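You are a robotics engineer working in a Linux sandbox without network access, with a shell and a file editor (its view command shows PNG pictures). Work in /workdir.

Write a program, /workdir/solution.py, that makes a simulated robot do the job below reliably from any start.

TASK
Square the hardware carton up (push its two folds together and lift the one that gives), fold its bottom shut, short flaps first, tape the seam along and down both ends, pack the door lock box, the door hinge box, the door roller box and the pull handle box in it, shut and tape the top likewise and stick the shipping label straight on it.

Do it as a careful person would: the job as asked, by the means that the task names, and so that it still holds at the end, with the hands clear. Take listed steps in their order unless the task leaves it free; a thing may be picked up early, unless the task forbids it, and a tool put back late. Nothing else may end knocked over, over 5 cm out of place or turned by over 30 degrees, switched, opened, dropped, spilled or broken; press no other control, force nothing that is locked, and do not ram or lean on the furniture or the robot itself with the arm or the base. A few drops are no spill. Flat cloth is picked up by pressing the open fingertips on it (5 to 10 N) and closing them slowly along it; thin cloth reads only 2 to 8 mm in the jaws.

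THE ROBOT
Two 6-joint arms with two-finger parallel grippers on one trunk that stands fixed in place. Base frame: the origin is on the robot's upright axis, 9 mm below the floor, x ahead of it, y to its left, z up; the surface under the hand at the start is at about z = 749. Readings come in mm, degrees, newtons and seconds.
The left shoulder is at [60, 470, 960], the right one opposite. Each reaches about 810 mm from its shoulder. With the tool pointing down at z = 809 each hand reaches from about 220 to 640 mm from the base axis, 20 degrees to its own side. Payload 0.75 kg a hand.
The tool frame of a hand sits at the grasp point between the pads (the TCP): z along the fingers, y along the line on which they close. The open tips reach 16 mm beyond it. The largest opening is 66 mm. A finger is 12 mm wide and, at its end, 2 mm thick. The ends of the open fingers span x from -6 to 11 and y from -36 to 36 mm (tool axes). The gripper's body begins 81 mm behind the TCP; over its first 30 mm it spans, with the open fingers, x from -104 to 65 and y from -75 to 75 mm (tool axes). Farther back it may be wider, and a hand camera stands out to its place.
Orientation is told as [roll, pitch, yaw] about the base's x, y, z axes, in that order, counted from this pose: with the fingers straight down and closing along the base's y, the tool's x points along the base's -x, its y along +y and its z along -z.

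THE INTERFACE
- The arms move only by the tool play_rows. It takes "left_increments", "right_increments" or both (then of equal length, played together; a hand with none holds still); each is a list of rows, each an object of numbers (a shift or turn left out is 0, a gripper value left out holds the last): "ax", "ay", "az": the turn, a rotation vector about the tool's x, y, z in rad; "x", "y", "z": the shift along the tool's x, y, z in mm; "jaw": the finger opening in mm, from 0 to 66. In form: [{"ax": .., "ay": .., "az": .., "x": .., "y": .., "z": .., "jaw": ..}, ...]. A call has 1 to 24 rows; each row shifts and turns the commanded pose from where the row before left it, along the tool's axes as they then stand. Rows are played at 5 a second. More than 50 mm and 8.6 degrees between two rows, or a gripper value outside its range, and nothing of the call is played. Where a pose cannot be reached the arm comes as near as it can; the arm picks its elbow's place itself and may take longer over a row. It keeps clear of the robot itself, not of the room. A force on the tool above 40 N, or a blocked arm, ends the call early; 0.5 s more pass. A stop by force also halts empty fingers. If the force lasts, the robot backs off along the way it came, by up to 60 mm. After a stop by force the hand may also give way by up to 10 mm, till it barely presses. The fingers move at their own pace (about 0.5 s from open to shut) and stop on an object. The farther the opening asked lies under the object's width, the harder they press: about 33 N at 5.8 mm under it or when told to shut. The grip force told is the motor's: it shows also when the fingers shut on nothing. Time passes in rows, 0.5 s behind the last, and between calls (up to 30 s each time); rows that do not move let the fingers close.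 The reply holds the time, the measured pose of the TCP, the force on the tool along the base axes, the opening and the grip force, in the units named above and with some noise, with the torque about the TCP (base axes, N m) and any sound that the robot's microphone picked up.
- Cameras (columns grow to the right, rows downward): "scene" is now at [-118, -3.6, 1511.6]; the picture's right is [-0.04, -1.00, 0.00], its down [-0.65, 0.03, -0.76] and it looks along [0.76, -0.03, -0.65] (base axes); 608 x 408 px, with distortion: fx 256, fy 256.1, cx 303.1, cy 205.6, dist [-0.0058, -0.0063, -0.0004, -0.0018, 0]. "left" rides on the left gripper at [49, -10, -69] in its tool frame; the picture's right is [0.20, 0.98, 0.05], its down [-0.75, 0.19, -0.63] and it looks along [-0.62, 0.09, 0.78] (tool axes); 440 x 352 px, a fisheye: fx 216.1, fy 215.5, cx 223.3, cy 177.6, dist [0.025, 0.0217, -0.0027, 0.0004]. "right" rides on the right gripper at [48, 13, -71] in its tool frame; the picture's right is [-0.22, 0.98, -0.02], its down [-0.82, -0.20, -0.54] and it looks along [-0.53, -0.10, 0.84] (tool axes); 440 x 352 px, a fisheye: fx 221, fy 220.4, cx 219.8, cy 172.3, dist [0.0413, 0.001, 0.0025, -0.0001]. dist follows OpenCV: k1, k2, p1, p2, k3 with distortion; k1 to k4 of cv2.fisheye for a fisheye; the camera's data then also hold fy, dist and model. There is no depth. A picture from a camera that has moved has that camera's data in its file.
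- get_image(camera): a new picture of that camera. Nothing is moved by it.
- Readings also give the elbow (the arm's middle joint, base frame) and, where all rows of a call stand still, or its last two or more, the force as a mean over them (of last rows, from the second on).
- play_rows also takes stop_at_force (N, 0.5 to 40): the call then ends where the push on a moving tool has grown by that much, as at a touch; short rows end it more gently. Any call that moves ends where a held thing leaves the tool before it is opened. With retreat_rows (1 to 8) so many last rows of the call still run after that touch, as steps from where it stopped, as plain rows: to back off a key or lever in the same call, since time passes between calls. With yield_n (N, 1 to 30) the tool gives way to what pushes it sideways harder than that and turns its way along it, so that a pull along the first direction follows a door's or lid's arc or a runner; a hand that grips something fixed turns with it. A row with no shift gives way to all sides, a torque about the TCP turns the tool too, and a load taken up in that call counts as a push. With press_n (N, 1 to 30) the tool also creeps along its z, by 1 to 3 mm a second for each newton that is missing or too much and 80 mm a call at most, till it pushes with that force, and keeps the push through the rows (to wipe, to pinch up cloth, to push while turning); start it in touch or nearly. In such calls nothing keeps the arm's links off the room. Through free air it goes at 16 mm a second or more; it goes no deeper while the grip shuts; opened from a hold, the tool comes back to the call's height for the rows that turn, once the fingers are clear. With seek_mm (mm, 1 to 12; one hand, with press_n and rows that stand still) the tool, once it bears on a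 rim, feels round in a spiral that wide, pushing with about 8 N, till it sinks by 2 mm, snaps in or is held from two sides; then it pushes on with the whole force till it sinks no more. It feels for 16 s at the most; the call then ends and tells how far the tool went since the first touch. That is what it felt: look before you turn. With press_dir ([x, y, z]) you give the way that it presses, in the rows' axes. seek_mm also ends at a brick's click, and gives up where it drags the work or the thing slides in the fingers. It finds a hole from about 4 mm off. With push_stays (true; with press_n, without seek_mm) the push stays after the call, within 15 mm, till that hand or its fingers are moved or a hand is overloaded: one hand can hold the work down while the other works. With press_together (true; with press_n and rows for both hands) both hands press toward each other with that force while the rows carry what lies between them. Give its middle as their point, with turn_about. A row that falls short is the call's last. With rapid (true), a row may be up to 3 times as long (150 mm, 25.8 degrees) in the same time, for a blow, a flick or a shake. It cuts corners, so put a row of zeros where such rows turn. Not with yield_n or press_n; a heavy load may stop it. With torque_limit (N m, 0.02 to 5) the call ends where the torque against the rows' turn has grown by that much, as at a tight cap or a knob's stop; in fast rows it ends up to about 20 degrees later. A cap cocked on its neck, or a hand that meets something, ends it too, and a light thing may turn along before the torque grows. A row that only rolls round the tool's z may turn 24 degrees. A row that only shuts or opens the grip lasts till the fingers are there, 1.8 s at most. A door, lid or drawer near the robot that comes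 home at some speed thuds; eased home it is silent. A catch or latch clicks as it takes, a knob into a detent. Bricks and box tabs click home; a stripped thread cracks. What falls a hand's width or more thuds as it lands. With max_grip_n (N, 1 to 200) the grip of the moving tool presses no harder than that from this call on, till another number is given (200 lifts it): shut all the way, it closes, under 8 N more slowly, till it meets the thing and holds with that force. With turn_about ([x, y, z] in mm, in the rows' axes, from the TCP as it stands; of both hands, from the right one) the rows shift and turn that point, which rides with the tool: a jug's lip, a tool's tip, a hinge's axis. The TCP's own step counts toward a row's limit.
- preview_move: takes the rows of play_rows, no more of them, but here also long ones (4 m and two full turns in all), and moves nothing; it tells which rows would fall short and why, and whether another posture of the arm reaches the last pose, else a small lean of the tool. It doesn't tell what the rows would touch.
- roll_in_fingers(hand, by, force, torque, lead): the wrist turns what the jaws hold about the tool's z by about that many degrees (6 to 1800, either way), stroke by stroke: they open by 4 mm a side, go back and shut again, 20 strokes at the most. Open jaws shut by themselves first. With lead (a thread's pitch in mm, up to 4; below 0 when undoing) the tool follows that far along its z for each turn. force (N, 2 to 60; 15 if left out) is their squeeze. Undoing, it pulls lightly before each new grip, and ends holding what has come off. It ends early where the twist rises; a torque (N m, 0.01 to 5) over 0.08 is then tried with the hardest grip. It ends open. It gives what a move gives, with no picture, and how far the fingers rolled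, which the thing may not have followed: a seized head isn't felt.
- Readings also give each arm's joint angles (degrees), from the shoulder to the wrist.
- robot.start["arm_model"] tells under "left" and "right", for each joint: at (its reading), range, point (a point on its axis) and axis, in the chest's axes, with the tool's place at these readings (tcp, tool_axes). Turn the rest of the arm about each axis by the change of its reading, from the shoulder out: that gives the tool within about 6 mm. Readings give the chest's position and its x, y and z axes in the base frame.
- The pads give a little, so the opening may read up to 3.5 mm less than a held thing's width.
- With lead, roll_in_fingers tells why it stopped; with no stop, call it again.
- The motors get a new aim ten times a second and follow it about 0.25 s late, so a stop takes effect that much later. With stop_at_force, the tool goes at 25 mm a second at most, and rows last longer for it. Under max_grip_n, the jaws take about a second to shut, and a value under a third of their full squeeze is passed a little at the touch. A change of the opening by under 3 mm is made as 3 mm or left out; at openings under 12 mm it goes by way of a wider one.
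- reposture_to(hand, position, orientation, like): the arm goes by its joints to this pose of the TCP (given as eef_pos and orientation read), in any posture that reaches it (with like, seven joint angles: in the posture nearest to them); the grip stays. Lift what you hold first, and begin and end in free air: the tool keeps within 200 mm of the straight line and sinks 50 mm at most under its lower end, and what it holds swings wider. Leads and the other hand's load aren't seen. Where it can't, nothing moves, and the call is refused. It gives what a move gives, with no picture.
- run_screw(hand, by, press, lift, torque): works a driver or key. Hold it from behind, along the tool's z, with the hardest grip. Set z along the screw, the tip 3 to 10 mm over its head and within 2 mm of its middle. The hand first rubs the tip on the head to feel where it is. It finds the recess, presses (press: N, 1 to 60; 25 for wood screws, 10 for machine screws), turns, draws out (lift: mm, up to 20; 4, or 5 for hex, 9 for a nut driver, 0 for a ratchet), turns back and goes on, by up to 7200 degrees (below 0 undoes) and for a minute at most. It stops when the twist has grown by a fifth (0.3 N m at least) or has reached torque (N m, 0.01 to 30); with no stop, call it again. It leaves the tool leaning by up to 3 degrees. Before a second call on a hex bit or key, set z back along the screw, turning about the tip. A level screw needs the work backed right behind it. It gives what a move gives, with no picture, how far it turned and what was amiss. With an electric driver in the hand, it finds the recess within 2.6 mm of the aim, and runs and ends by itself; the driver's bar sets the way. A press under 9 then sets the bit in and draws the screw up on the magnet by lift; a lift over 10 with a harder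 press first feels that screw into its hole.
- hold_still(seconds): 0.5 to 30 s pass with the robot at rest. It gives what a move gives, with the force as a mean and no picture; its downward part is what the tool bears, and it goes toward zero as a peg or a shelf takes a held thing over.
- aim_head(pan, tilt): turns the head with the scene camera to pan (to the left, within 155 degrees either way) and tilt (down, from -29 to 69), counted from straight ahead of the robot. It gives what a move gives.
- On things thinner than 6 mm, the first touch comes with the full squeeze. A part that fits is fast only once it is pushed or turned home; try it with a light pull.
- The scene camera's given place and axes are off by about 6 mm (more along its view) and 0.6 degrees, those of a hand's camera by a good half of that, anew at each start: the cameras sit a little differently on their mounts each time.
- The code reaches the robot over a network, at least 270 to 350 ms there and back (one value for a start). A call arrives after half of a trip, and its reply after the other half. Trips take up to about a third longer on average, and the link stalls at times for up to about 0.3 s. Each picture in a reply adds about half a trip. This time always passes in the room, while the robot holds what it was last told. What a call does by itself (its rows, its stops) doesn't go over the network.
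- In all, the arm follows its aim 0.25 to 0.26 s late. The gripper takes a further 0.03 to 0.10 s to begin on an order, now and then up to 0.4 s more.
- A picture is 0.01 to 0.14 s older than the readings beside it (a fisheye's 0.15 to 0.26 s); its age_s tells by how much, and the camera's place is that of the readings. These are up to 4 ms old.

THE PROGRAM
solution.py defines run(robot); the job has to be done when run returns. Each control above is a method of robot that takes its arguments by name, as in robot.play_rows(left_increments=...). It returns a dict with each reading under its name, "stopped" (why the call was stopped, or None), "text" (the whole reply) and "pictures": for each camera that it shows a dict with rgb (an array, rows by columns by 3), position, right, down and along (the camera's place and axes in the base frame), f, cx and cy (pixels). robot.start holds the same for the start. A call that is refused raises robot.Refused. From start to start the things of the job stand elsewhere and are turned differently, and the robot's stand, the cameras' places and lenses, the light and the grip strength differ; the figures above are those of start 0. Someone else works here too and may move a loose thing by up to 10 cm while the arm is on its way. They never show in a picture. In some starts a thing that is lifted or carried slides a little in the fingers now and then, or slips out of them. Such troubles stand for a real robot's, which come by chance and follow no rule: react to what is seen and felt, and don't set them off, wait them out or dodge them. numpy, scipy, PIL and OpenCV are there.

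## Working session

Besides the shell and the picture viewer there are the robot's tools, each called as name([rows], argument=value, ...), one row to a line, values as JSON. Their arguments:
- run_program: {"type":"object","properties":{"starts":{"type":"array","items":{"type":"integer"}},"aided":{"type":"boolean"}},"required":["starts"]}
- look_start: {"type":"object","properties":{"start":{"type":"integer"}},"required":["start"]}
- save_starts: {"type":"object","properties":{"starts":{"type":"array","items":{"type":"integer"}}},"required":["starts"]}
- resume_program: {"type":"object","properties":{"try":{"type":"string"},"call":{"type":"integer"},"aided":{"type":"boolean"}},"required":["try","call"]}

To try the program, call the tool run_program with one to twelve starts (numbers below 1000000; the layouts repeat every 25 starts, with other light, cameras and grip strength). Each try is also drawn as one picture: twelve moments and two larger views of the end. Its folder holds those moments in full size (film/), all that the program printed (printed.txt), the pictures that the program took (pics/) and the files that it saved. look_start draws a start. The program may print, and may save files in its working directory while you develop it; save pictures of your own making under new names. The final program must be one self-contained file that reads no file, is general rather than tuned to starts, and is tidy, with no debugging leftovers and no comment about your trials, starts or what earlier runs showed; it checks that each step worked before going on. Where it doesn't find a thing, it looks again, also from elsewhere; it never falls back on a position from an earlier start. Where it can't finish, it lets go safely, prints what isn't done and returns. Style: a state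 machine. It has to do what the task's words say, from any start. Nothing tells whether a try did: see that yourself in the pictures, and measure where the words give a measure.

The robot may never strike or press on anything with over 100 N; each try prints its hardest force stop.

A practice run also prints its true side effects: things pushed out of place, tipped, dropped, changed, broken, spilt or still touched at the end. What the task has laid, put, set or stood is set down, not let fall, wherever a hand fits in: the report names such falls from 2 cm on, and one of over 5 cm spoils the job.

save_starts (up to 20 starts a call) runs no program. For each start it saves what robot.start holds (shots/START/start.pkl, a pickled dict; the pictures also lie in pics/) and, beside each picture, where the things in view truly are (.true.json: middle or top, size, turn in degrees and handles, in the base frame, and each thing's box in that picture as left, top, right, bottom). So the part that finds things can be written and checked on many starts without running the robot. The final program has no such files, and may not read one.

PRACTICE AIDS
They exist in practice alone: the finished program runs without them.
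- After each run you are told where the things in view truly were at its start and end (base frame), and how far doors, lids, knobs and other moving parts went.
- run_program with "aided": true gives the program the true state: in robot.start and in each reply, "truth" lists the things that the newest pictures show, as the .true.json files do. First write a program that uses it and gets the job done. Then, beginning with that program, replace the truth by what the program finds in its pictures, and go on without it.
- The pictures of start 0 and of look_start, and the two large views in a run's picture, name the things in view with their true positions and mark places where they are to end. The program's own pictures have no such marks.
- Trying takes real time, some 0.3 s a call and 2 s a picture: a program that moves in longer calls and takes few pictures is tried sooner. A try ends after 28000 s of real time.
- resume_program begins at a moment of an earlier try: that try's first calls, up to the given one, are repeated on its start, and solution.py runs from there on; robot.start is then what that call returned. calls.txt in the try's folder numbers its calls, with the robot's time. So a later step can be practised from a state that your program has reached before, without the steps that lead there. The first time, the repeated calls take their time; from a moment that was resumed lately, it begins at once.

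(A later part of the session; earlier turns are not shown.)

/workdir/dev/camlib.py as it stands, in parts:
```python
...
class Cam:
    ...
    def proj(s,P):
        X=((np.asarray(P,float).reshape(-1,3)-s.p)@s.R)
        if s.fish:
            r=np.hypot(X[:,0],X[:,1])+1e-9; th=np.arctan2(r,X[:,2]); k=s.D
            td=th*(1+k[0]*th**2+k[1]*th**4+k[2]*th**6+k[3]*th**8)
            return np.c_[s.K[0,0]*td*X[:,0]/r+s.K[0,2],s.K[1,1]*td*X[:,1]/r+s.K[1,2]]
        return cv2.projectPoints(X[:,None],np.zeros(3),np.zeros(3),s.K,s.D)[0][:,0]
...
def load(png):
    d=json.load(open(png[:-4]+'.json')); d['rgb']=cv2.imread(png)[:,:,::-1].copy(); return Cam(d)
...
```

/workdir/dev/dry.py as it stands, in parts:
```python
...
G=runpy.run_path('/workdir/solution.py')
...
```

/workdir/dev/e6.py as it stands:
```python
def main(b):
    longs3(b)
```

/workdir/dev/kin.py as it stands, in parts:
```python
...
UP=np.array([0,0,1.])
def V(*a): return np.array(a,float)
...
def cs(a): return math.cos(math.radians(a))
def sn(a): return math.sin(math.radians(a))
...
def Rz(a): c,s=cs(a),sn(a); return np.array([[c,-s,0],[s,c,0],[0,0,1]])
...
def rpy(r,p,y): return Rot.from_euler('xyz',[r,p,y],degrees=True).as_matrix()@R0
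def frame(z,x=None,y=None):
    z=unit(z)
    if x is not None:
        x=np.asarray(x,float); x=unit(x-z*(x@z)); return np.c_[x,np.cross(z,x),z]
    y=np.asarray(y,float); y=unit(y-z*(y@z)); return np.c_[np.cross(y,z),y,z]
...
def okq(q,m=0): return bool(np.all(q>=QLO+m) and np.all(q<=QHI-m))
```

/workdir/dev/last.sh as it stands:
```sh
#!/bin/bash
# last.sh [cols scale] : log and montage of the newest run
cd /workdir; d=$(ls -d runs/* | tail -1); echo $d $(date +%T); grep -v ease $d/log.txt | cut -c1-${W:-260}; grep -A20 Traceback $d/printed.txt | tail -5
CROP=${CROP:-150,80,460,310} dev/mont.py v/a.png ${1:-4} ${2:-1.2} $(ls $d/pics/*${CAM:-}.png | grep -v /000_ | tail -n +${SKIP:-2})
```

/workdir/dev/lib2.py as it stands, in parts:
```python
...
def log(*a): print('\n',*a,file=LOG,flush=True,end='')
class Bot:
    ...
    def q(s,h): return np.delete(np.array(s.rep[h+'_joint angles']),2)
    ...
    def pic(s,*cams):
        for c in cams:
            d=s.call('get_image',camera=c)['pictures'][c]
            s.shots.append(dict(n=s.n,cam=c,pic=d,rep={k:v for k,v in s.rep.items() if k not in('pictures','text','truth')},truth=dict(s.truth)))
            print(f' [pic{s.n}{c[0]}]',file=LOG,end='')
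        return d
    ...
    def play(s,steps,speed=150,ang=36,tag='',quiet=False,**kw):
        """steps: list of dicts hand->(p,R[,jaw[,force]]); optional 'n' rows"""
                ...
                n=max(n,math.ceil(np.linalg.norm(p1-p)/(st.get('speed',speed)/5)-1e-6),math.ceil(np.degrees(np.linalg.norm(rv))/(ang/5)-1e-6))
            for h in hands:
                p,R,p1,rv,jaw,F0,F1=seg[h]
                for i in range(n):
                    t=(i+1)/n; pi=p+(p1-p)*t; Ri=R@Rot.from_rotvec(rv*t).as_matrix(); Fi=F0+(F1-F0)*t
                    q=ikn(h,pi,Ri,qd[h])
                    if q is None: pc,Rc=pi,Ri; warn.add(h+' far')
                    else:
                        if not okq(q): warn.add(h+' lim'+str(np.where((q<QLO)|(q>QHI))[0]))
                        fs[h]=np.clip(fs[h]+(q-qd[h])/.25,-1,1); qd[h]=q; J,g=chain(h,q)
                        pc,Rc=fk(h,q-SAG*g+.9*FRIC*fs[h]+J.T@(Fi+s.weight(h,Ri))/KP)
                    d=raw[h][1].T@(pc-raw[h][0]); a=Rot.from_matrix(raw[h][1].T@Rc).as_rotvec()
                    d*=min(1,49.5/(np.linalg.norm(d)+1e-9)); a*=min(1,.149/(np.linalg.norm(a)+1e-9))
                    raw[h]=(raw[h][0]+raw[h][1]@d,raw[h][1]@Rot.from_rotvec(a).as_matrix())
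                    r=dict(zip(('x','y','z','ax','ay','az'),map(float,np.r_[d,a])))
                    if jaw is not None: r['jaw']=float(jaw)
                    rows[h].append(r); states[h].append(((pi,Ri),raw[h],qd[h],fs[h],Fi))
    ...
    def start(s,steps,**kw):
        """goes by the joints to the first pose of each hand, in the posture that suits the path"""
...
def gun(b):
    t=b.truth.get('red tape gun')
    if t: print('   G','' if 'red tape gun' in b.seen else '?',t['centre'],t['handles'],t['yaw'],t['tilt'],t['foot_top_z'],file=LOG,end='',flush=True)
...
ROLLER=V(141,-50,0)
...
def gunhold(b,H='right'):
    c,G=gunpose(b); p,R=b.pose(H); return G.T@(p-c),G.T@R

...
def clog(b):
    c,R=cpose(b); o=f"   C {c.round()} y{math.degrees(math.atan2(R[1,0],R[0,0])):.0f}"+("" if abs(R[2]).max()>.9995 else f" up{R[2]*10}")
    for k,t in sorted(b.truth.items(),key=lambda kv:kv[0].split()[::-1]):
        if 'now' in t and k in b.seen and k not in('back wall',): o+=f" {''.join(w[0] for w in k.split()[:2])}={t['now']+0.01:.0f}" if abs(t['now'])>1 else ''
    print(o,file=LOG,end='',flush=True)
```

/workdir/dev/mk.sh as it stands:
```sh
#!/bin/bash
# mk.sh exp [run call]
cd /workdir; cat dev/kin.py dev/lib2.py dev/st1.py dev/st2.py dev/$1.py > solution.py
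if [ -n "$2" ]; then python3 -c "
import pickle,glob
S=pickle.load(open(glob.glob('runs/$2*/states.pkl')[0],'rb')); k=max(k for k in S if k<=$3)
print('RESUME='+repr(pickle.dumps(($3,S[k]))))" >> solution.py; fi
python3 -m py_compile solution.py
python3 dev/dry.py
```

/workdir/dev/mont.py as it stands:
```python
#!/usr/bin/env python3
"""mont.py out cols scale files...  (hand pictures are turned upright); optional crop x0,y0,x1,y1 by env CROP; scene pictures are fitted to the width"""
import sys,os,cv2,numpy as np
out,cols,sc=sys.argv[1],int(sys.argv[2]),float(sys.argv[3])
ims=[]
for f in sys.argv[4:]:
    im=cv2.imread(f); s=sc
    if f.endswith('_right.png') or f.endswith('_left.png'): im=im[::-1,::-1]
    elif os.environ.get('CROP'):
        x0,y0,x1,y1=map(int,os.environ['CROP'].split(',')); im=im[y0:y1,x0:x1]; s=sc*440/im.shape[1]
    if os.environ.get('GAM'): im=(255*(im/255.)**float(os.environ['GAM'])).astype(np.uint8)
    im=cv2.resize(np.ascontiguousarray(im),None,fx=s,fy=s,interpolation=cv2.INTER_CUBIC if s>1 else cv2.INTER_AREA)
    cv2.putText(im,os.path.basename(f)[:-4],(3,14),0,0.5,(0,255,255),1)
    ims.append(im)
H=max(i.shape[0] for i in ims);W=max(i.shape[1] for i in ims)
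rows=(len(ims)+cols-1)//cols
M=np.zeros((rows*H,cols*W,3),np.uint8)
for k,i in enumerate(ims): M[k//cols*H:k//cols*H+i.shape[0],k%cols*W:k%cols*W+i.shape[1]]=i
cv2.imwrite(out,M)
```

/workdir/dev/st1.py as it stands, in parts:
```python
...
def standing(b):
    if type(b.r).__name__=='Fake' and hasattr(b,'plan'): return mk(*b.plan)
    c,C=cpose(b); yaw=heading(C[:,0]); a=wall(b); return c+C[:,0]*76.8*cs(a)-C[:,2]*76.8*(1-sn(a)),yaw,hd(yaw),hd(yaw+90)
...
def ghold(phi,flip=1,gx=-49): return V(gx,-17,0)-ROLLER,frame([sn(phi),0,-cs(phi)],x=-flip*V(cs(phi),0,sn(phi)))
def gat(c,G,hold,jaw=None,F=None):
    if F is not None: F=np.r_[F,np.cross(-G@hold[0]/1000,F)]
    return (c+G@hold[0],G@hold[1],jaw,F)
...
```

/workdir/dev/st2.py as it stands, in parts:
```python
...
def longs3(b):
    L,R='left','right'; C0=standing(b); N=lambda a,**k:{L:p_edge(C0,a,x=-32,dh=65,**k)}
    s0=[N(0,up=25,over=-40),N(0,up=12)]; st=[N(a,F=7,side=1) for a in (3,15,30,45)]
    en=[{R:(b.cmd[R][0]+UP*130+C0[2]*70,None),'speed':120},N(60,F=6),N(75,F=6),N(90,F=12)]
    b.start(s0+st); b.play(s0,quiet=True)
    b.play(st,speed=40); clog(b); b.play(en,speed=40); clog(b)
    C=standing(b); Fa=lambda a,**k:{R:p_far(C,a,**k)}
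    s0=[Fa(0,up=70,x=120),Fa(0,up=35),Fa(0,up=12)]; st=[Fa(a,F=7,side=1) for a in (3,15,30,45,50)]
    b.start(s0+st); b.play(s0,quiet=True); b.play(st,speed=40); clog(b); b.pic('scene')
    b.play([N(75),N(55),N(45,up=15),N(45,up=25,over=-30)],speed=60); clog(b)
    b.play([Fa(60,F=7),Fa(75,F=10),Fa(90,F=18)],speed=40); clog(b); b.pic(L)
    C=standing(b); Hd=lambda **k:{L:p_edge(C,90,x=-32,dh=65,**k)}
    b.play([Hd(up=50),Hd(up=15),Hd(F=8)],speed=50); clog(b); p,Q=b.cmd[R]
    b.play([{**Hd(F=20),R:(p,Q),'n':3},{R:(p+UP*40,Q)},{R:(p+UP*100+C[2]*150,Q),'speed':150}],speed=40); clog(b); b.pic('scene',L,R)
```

View /workdir/v/a.png

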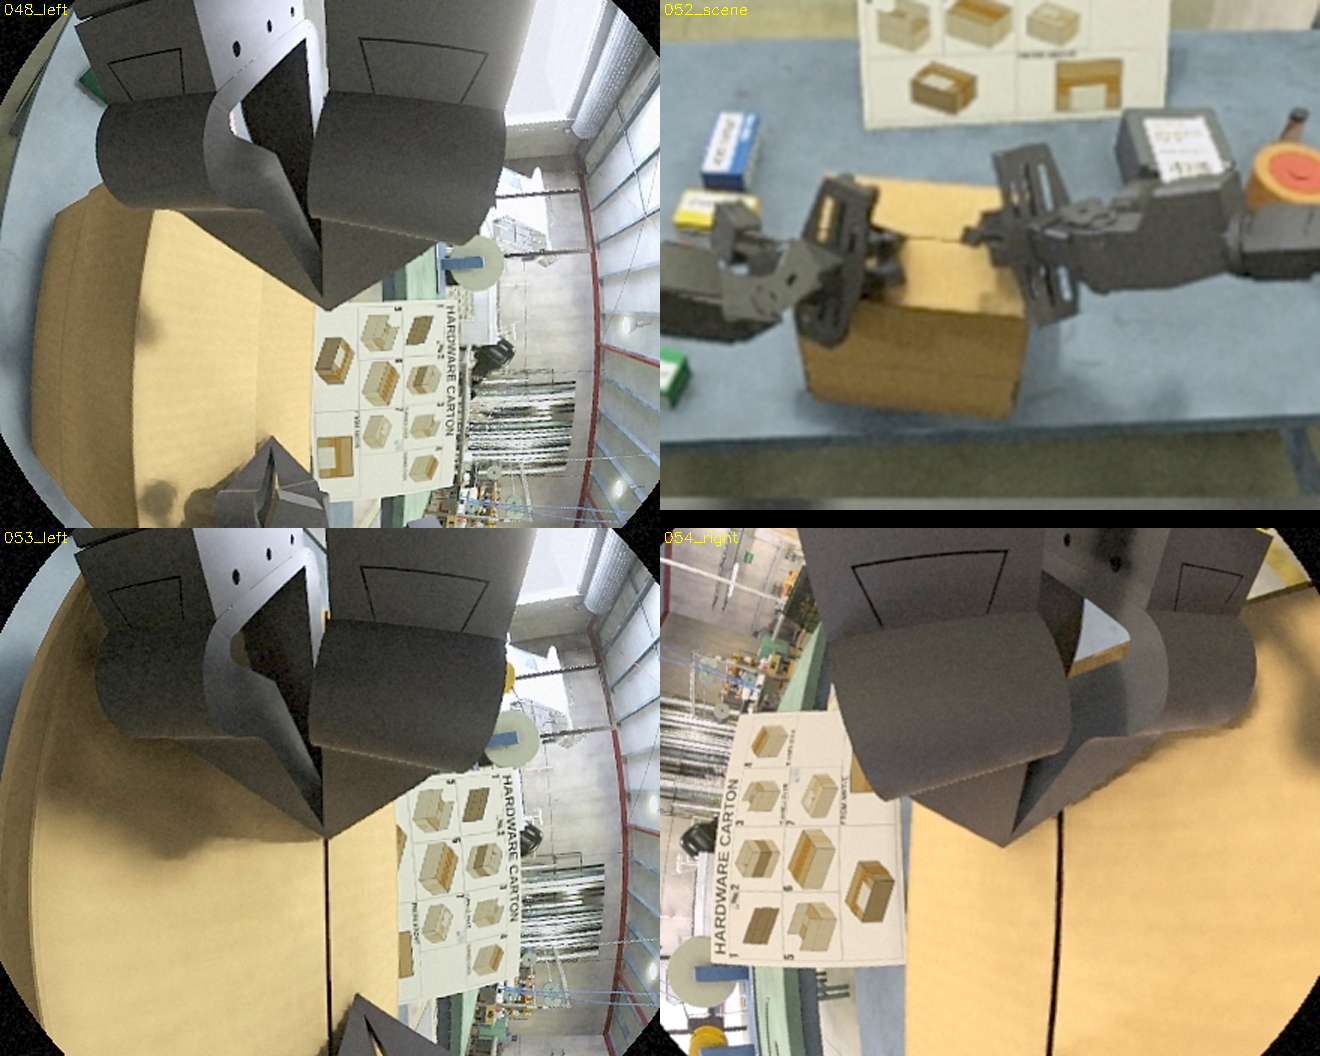

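```bash
cd /workdir && python3 - <<'EOF'
s=open('dev/lib2.py').read()
s=s.replace("                        if not okq(q):","                        if abs(q[4])<14: warn.add(h+' lim-sing')\n                        if not okq(q):")
open('dev/lib2.py','w').write(s)
s=open('dev/st2.py').read()
s=s.replace("{R:(p+UP*40,Q)},{R:(p+UP*100+C[2]*150,Q),'speed':150}]","{R:(p+UP*20,Q)},{R:(p+UP*100,Q),'speed':150}]")
s+='''
def takegun(b,gx=-90):
    H='right'; t=b.truth['red tape gun']; G=Rz(t['yaw']); c=V(*t['centre'])+G@ROLLER; hold=ghold(0,1,gx)
    s=[{H:gat(c+UP*120,G,hold,60)},{H:gat(c-UP*6,G,hold,60),'speed':70},{H:gat(c-UP*6,G,hold,0),'n':5}]
    b.start(s); b.play(s[:1]); b.pic(H); b.play(s[1:]); gun(b); p,R=b.cmd[H]
    b.load[H]=(2.5,V(0,0,0)); b.play([{H:(p+UP*130,R)}],speed=80); gun(b); b.pic(H)
    b.load[H]=(4.3,V(0,0,115)); b.play([{H:(p+UP*260,R)}],speed=80); gun(b); b.pic(H,'scene'); ghlog(b)
def ghlog(b):
    p,R=gunhold(b); log('hold','red tape gun' in b.seen,p+ROLLER,'phi',round(math.degrees(math.atan2(R[0,2],-R[2,2]))),'side',round(math.degrees(math.asin(R[1,2]))))
'''
open('dev/st2.py','w').write(s)
open('dev/e6.py','w').write('''def main(b):
    L,R='left','right'; C=standing(b); p,Q=b.cmd[R]
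    b.play([{L:(*b.cmd[L],0,-UP*20),R:(p,Q),'n':3},{R:(p+UP*20,Q)},{R:(p+UP*100,Q),'speed':150}],speed=40); clog(b)
    v=V(cs(42),0,-sn(42))
    for Q in (frame([0,1,0],x=v),frame([0,1,0],y=v)):
        b.start([{R:(V(230,40,1200),Q,0)}]); b.play([{R:(V(230,40,1200),Q,0)}]); b.pic('scene')
    b.truth['red tape gun']=dict(centre=[588,-495,779],yaw=12,tilt=0,handles=[[500,-531,779]],foot_top_z=[750,808],name='red tape gun')
    takegun(b)
''')
EOF
dev/mk.sh e6 051 33
```

```text
   ease right 25 [ 61.3   0.1 101.5 -70.  -30.8  19. ]
   ease right 25 [ 61.3   0.1 101.5 -70.  -30.8 -71. ]
   ease right 35 [ -7.7  22.7  89.9   0.   67.4 -19.7]
```

resume_program(try="051_start7", call=33, aided=true)

```text
start 7: the program crashed; ended at 115 s after 2 calls; force stops 1, the hardest at 40 N; side effects: hp carton back bottom is still touched; hp carton front bottom is still touched; picture: runs/052_start7/film.png
truly, at the start (base frame, mm): hardware carton middle [399.0, 17.0, 751.0], turned -87.0 degrees; door lock box middle [693.0, 240.0, 769.0], turned 177.0 degrees; hardware carton inside top [354.0, 15.0, 828.0], turned -87.0 degrees; door hinge box middle [576.0, 241.0, 765.0], turned 81.0 degrees; door roller box middle [345.0, 280.0, 770.0], turned -104.0 degrees; pull handle box middle [482.0, 303.0, 764.0], turned 116.0 degrees; shipping label middle [639.0, -331.0, 825.0], turned -88.0 degrees; hardware carton back bottom flap middle [317.0, -136.0, 760.0], turned to 0.0 degrees (shut 90.0, open 0.0); hardware carton front bottom flap middle [310.0, 13.0, 751.0], turned to 0.0 degrees (shut 90.0, open 0.0); hardware carton left bottom flap middle [312.0, 44.0, 758.0], turned to 0.0 degrees (shut 90.0, open 0.0); hardware carton left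 wall middle [397.0, 48.0, 758.0], turned to 2.0 degrees (shut 90.0, open 0.0); hardware carton back wall middle [406.0, -132.0, 760.0], turned to 178.0 degrees (shut 90.0, open 0.0); hardware carton left top flap middle [482.0, 52.0, 758.0], turned to 0.0 degrees (shut 90.0, open 0.0); hardware carton back top flap middle [494.0, -128.0, 760.0], turned to 0.0 degrees (shut 90.0, open 0.0); hardware carton front top flap middle [487.0, 22.0, 751.0], turned to 0.0 degrees (shut 90.0, open 0.0)
truly, at the end (base frame, mm): hardware carton middle [325.0, 12.0, 877.0], turned -96.0 degrees; door lock box middle [693.0, 240.0, 769.0], turned 177.0 degrees; hardware carton inside top [401.0, 5.0, 922.0], turned -96.0 degrees; door hinge box middle [576.0, 241.0, 765.0], turned 81.0 degrees; door roller box middle [345.0, 280.0, 770.0], turned -104.0 degrees; pull handle box middle [482.0, 303.0, 764.0], turned 116.0 degrees; shipping label middle [639.0, -331.0, 825.0], turned -88.0 degrees; hardware carton right bottom flap middle [395.0, -63.0, 925.0], turned to 89.6 degrees (shut 90.0, open 0.0); hardware carton front bottom flap middle [363.0, 9.0, 929.0], turned to 88.6 degrees (shut 90.0, open 0.0); hardware carton left bottom flap middle [408.0, 73.0, 923.0], turned to 89.6 degrees (shut 90.0, open 0.0); hardware carton back bottom flap middle [440.0, 1.0, 929.0], turned to 88.7 degrees (shut 90.0, open 0.0); hardware carton right wall middle [391.0, -102.0, 879.0], turned to 89.8 degrees (shut 90.0, open 0.0); hardware carton left wall middle [412.0, 111.0, 876.0], turned to 89.8 degrees (shut 90.0, open 0.0); hardware carton back wall middle [478.0, -3.0, 877.0], turned to 90.2 degrees (shut 90.0, open 0.0); hardware carton right top flap middle [390.0, -103.0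, 794.0], turned to 0.0 degrees (shut 90.0, open 0.0); hardware carton front top flap middle [325.0, 11.0, 789.0], turned to 0.0 degrees (shut 90.0, open 0.0)
truly, parts that move: hardware carton back bottom flap turns from 90 (shut) to 0 (open) degrees: 0 at the start, 0 to 90.3 on the way, 88.7 at the end; hardware carton front bottom flap turns from 90 (shut) to 0 (open) degrees: 0 at the start, 0 to 90.3 on the way, 88.6 at the end; hardware carton left bottom flap turns from 90 (shut) to 0 (open) degrees: 0 at the start, 0 to 92.7 on the way, 89.6 at the end; hardware carton left wall turns from 90 (shut) to 0 (open) degrees: 2 at the start, 2 to 90.4 on the way, 89.8 at the end; hardware carton back wall turns from 90 (shut) to 0 (open) degrees: 178 at the start, 89.6 to 178 on the way, 90.2 at the end; hardware carton left top flap turns from 90 (shut) to 0 (open) degrees: 0 at the start, 0 to 0 on the way, -0 at the end; hardware carton back top flap turns from 90 (shut) to 0 (open) degrees: 0 at the start, 0 to 4.8 on the way, 3.4 at the end; hardware carton front top flap turns from 90 (shut) to 0 (open) degrees: 0 at the start, -2.1 to 0 on the way, 0 at the end
Traceback (most recent call last):
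  File "solution.py", line 199, in run
    try: main(b)
         ~~~~^^^
  File "solution.py", line 485, in main
    b.start([{R:(V(230,40,1200),Q,0)}]); b.play([{R:(V(230,40,1200),Q,0)}]); b.pic('scene')
    ~~~~~~~^^^^^^^^^^^^^^^^^^^^^^^^^^^^
  File "solution.py", line 182, in start
    s.repost(h,P[0][0],P[0][1],q)
    ~~~~~~~~^^^^^^^^^^^^^^^^^^^^^
  File "solution.py", line 188, in repost
    s.call('reposture_to',hand=h,position=[float(v) for v in p],orientation=[float(v) for v in Rot.from_matrix(R@R0.T).as_euler('xyz',degrees=True)],**kw)
    ~~~~~~^^^^^^^^^^^^^^^^^^^^^^^^^^^^^^^^^^^^^^^^^^^^^^^^^^^^^^^^^^^^^^^^^^^^^^^^^^^^^^^^^^^^^^^^^^^^^^^^^^^^^^^^^^^^^^^^^^^^^^^^^^^^^^^^^^^^^^^^^^^^^^^^
  File "solution.py", line 97, in call
    return s.take(getattr(s.r,name)(**kw))
                  ~~~~~~~~~~~~~~~~~^^^^^^
Refused: it found no way there; nothing moved
```

```bash
cd /workdir && SKIP=3 CROP=300,50,608,300 dev/last.sh 4 0.8; cat > dev/t3.py <<'EOF'
import sys,glob; sys.path.insert(0,'dev')
from camlib import *
from kin import *
S=pickle.load(open(sorted(glob.glob('runs/*/shots.pkl'))[-1],'rb')); ims=[]
for s,ax in zip(S[:2],(1,0)):
    c=Cam(s['pic']); p=V(*s['rep']['right_eef_pos']); R=rpy(*s['rep']['right_orientation'])
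    Z,A=np.meshgrid(np.arange(40,-240,-.4),np.arange(140,-140,-.4))
    uv=c.proj(p+Z.reshape(-1,1)*R[:,2]+A.reshape(-1,1)*R[:,ax]).reshape(Z.shape+(2,)).astype(np.float32)
    im=cv2.remap(np.ascontiguousarray(c.rgb[:,:,::-1]),uv,None,cv2.INTER_CUBIC); im=(255*(im/255.)**.6).astype(np.uint8)
    for z in range(0,-240,-20):
        for a in range(-120,121,20): cv2.circle(im,(int((40-z)/.4),int((140-a)/.4)),2 if z%100==0 or a==0 else 1,(0,255,255) if z%100==0 or a==0 else (0,0,255),-1)
    ims.append(im)
a=cv2.imread('v/a.png'); cv2.imwrite('v/a.png',np.vstack([np.hstack(ims),cv2.resize(a,(1400,int(a.shape[0]*1400/a.shape[1])))]))
EOF
python3 dev/t3.py
```

```text
runs/052_start7 00:21:13

 #34  |l 397,33,937 e-9,-8,2 P-9,13,-14 g0.0 |r 406,-54,943 e-2,-5,-83 P-9,-9,4 g0.0 STOP row 9 (right hand): the force on the tool passed its limit at 40 N (the readings are from after the stop); the commande   C [401.   5. 877.] y-96 bb=89 fb=89 lb=90 rb=90 
    ~~~~~~^^^^^^^^^^^^^^^^^^^^^^^^^^^^^^^^^^^^^^^^^^^^^^^^^^^^^^^^^^^^^^^^^^^^^^^^^^^^^^^^^^^^^^^^^^^^^^^^^^^^^^^^^^^^^^^^^^^^^^^^^^^^^^^^^^^^^^^^^^^^^^^^
  File "solution.py", line 97, in call
    return s.take(getattr(s.r,name)(**kw))
                  ~~~~~~~~~~~~~~~~~^^^^^^
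Traceback (most recent call last):
  File "/workdir/dev/mont.py", line 15, in <module>
    H=max(i.shape[0] for i in ims);W=max(i.shape[1] for i in ims)
ValueError: max() iterable argument is empty
Traceback (most recent call last):
  File "/workdir/dev/t3.py", line 13, in <module>
    a=cv2.imread('v/a.png'); cv2.imwrite('v/a.png',np.vstack([np.hstack(ims),cv2.resize(a,(1400,int(a.shape[0]*1400/a.shape[1])))]))
                                                              ~~~~~~~~~^^^^^
ValueError: need at least one array to concatenate
```

View /workdir/v/a.png

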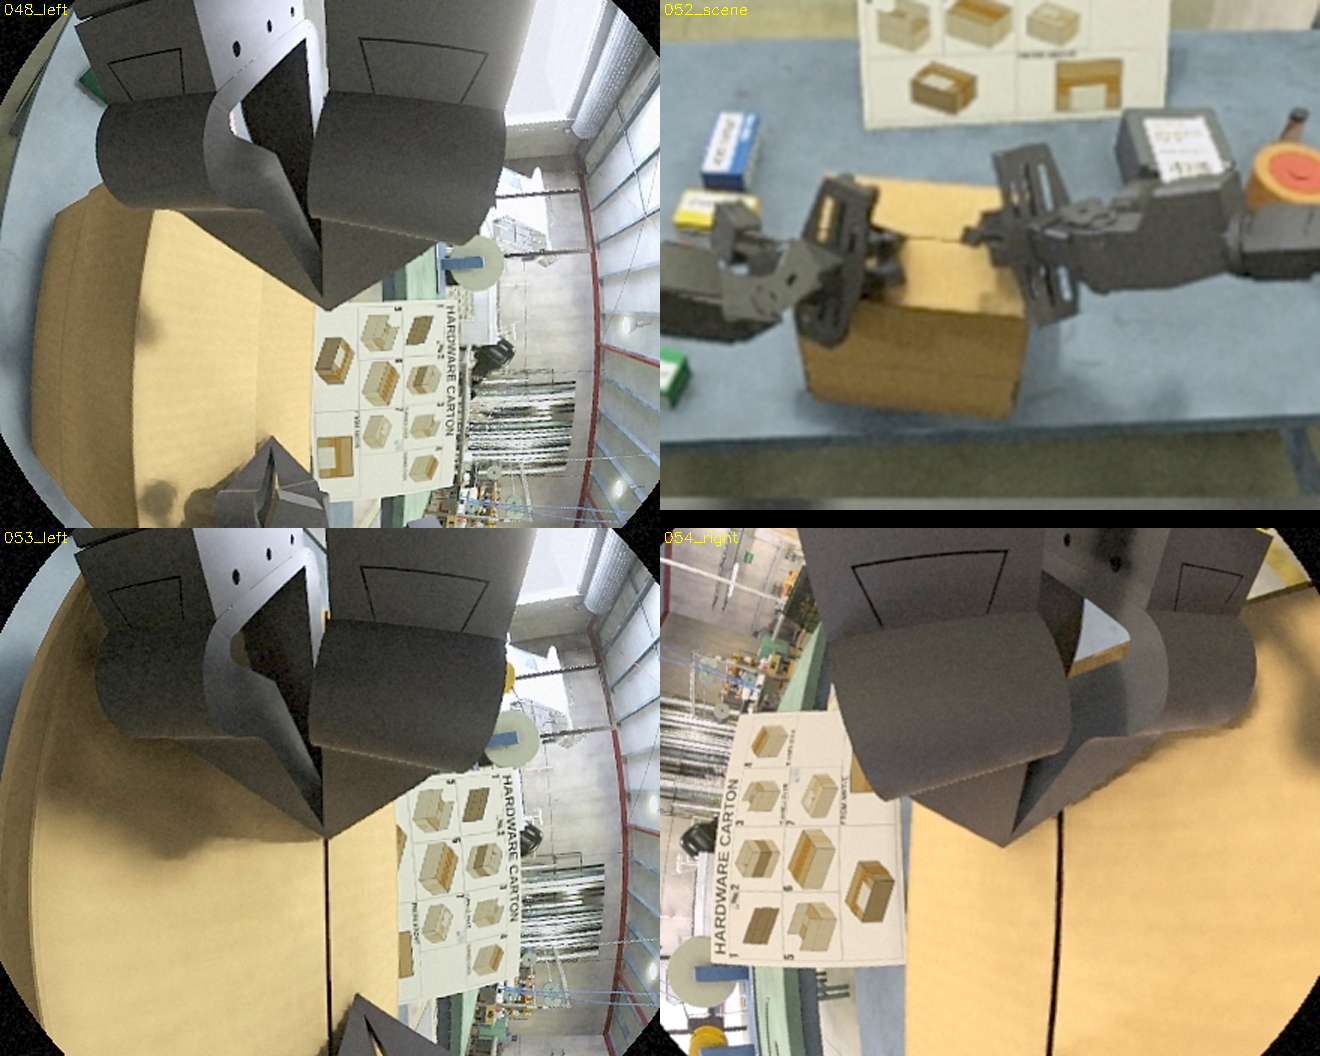

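```bash
cd /workdir && tail -3 runs/052_start7/calls.txt | cut -c1-300; python3 - <<'EOF'
import sys; sys.path.insert(0,'dev')
from kin import *
for r in ('051','052'):
  for h in pickle.load(open(f'runs/{r}_start7/hist.pkl','rb'))[-4:]:
    p,R=h['pose']; print(h['n'],h['h'],h['q'],h['f'],h['tq'],'cam',p+R@V(49,0,-70),'wings',p+R@V(0,100,-110),p+R@V(0,-100,-110))
print(h['stop'])
EOF
```

```text
32 107.5 s get_image
33 111.4 s play_rows
34 114.2 s play_rows
31 right [ 60.5  20.  105.4  95.6 -29.1  16.5] [-1.3 -4.7 31.1] [-0.41, 1.41, 0.0] cam [336.6 -27.4 978.3] wings [ 376.9  -66.  1082.6] [ 275.7 -106.7  915. ]
33 left [ 61.6  20.9 110.1  70.1 -31.1  38.5] [-5.   3.5 15.8] [0.78, 0.82, 0.42] cam [324.   27.9 966.6] wings [278.4 108.7 893.2] [ 353.8   67.8 1073.9]
34 left [ 63.1  21.1 109.9  68.2 -29.5  39.2] [ 1.5 -3.4  1.5] [0.03, 0.15, -0.06] cam [308.6  17.5 966.1] wings [267.9 101.2 893. ] [ 341.1   55.3 1073.4]
34 right [ 60.8  16.2 108.1 106.2 -28.9   3.5] [-4.5 -8.4  1.5] [0.0, -0.05, 0.12] cam [321.8 -42.8 982.5] wings [ 368.1  -72.1 1087.4] [ 260.7 -128.5  928.3]
34 left [ 62.3  20.9 110.   69.  -30.4  39.1] [-0.7  1.4  1.4] [-0.07, 0.05, 0.0] cam [317.4  23.4 967.2] wings [273.9 105.2 893.7] [ 348.4   62.8 1074.3]
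34 right [ 60.9  19.4 101.2 116.2 -33.6  -6.9] [1.1 1.5 2.1] [0.04, 0.05, -0.06] cam [335.6 -27.9 984.9] wings [ 382.7  -54.  1090.3] [ 269.8 -113.3  936.2]
stopped in row 9 (right hand): the force on the tool passed its limit at 40 N (the readings are from after the stop); the commanded pose is now the measured one
```

```bash
cd /workdir && ls runs/052_start7/film/; python3 -c "
import cv2; im=cv2.imread('runs/052_start7/film.png'); print(im.shape); h=im.shape[0]; cv2.imwrite('v/a.png',im[int(h*.55):])"
```

```text
00_75s.png
01_84s.png
02_84s.png
03_93s.png
04_93s.png
05_98s.png
06_98s.png
07_105s.png
08_105s.png
09_111s.png
10_111s.png
11_115s.png
(1000, 1280, 3)
```

View /workdir/v/a.png

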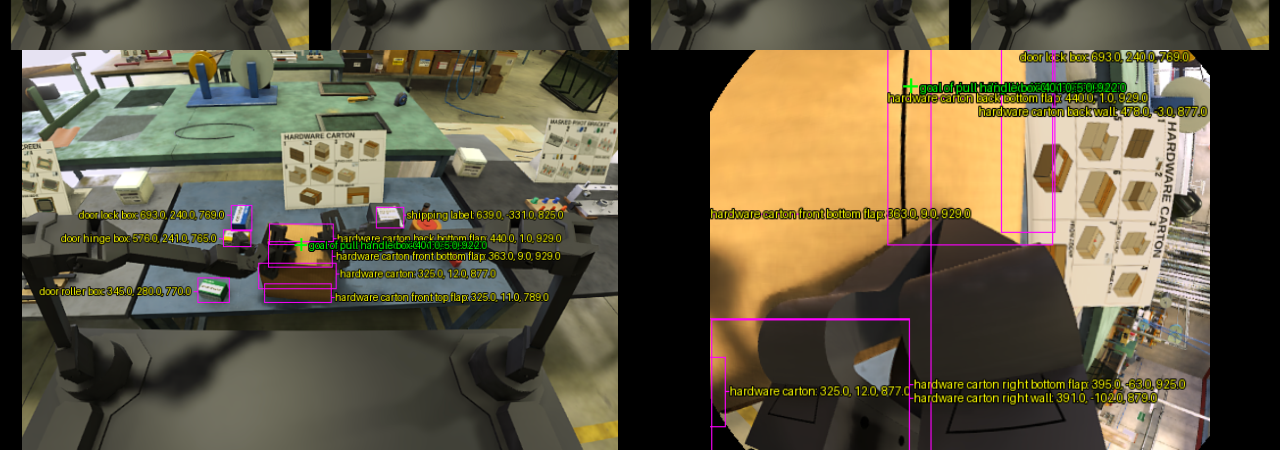

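```bash
cd /workdir && ls && ls dev && wc -l dev/*.py && ls runs | tail -20
```

```text
__pycache__
dev
pics
runs
shots
solution.py
start0
v
an1.py
camlib.py
dry.py
e1.py
e2.py
e3.py
e4.py
e5.py
e6.py
fitk.py
fitk2.py
fitk3.py
fitk4.py
kin.py
last.sh
lay.py
lib0.py
lib1.py
lib2.py
mk.sh
mont.py
orth.py
st1.py
st2.py
t1.py
t2.py
t3.py
truepose.py
    6 dev/an1.py
   28 dev/camlib.py
   32 dev/dry.py
   42 dev/e1.py
   27 dev/e2.py
   13 dev/e3.py
   25 dev/e4.py
   20 dev/e5.py
    8 dev/e6.py
   19 dev/fitk.py
   12 dev/fitk2.py
   34 dev/fitk3.py
   25 dev/fitk4.py
   81 dev/kin.py
   21 dev/lay.py
   17 dev/lib0.py
  210 dev/lib1.py
  155 dev/lib2.py
   19 dev/mont.py
   17 dev/orth.py
   98 dev/st1.py
  145 dev/st2.py
   17 dev/t1.py
    8 dev/t2.py
   13 dev/t3.py
   61 dev/truepose.py
 1153 total
032_start7
033_start7
034_start7
035_start7
036_start7
037_start7
038_start7
039_start7
040_start7
041_start7
042_start7
043_start7
044_start7
045_start7
046_start7
048_start7
049_start7
050_start7
051_start7
052_start7
```

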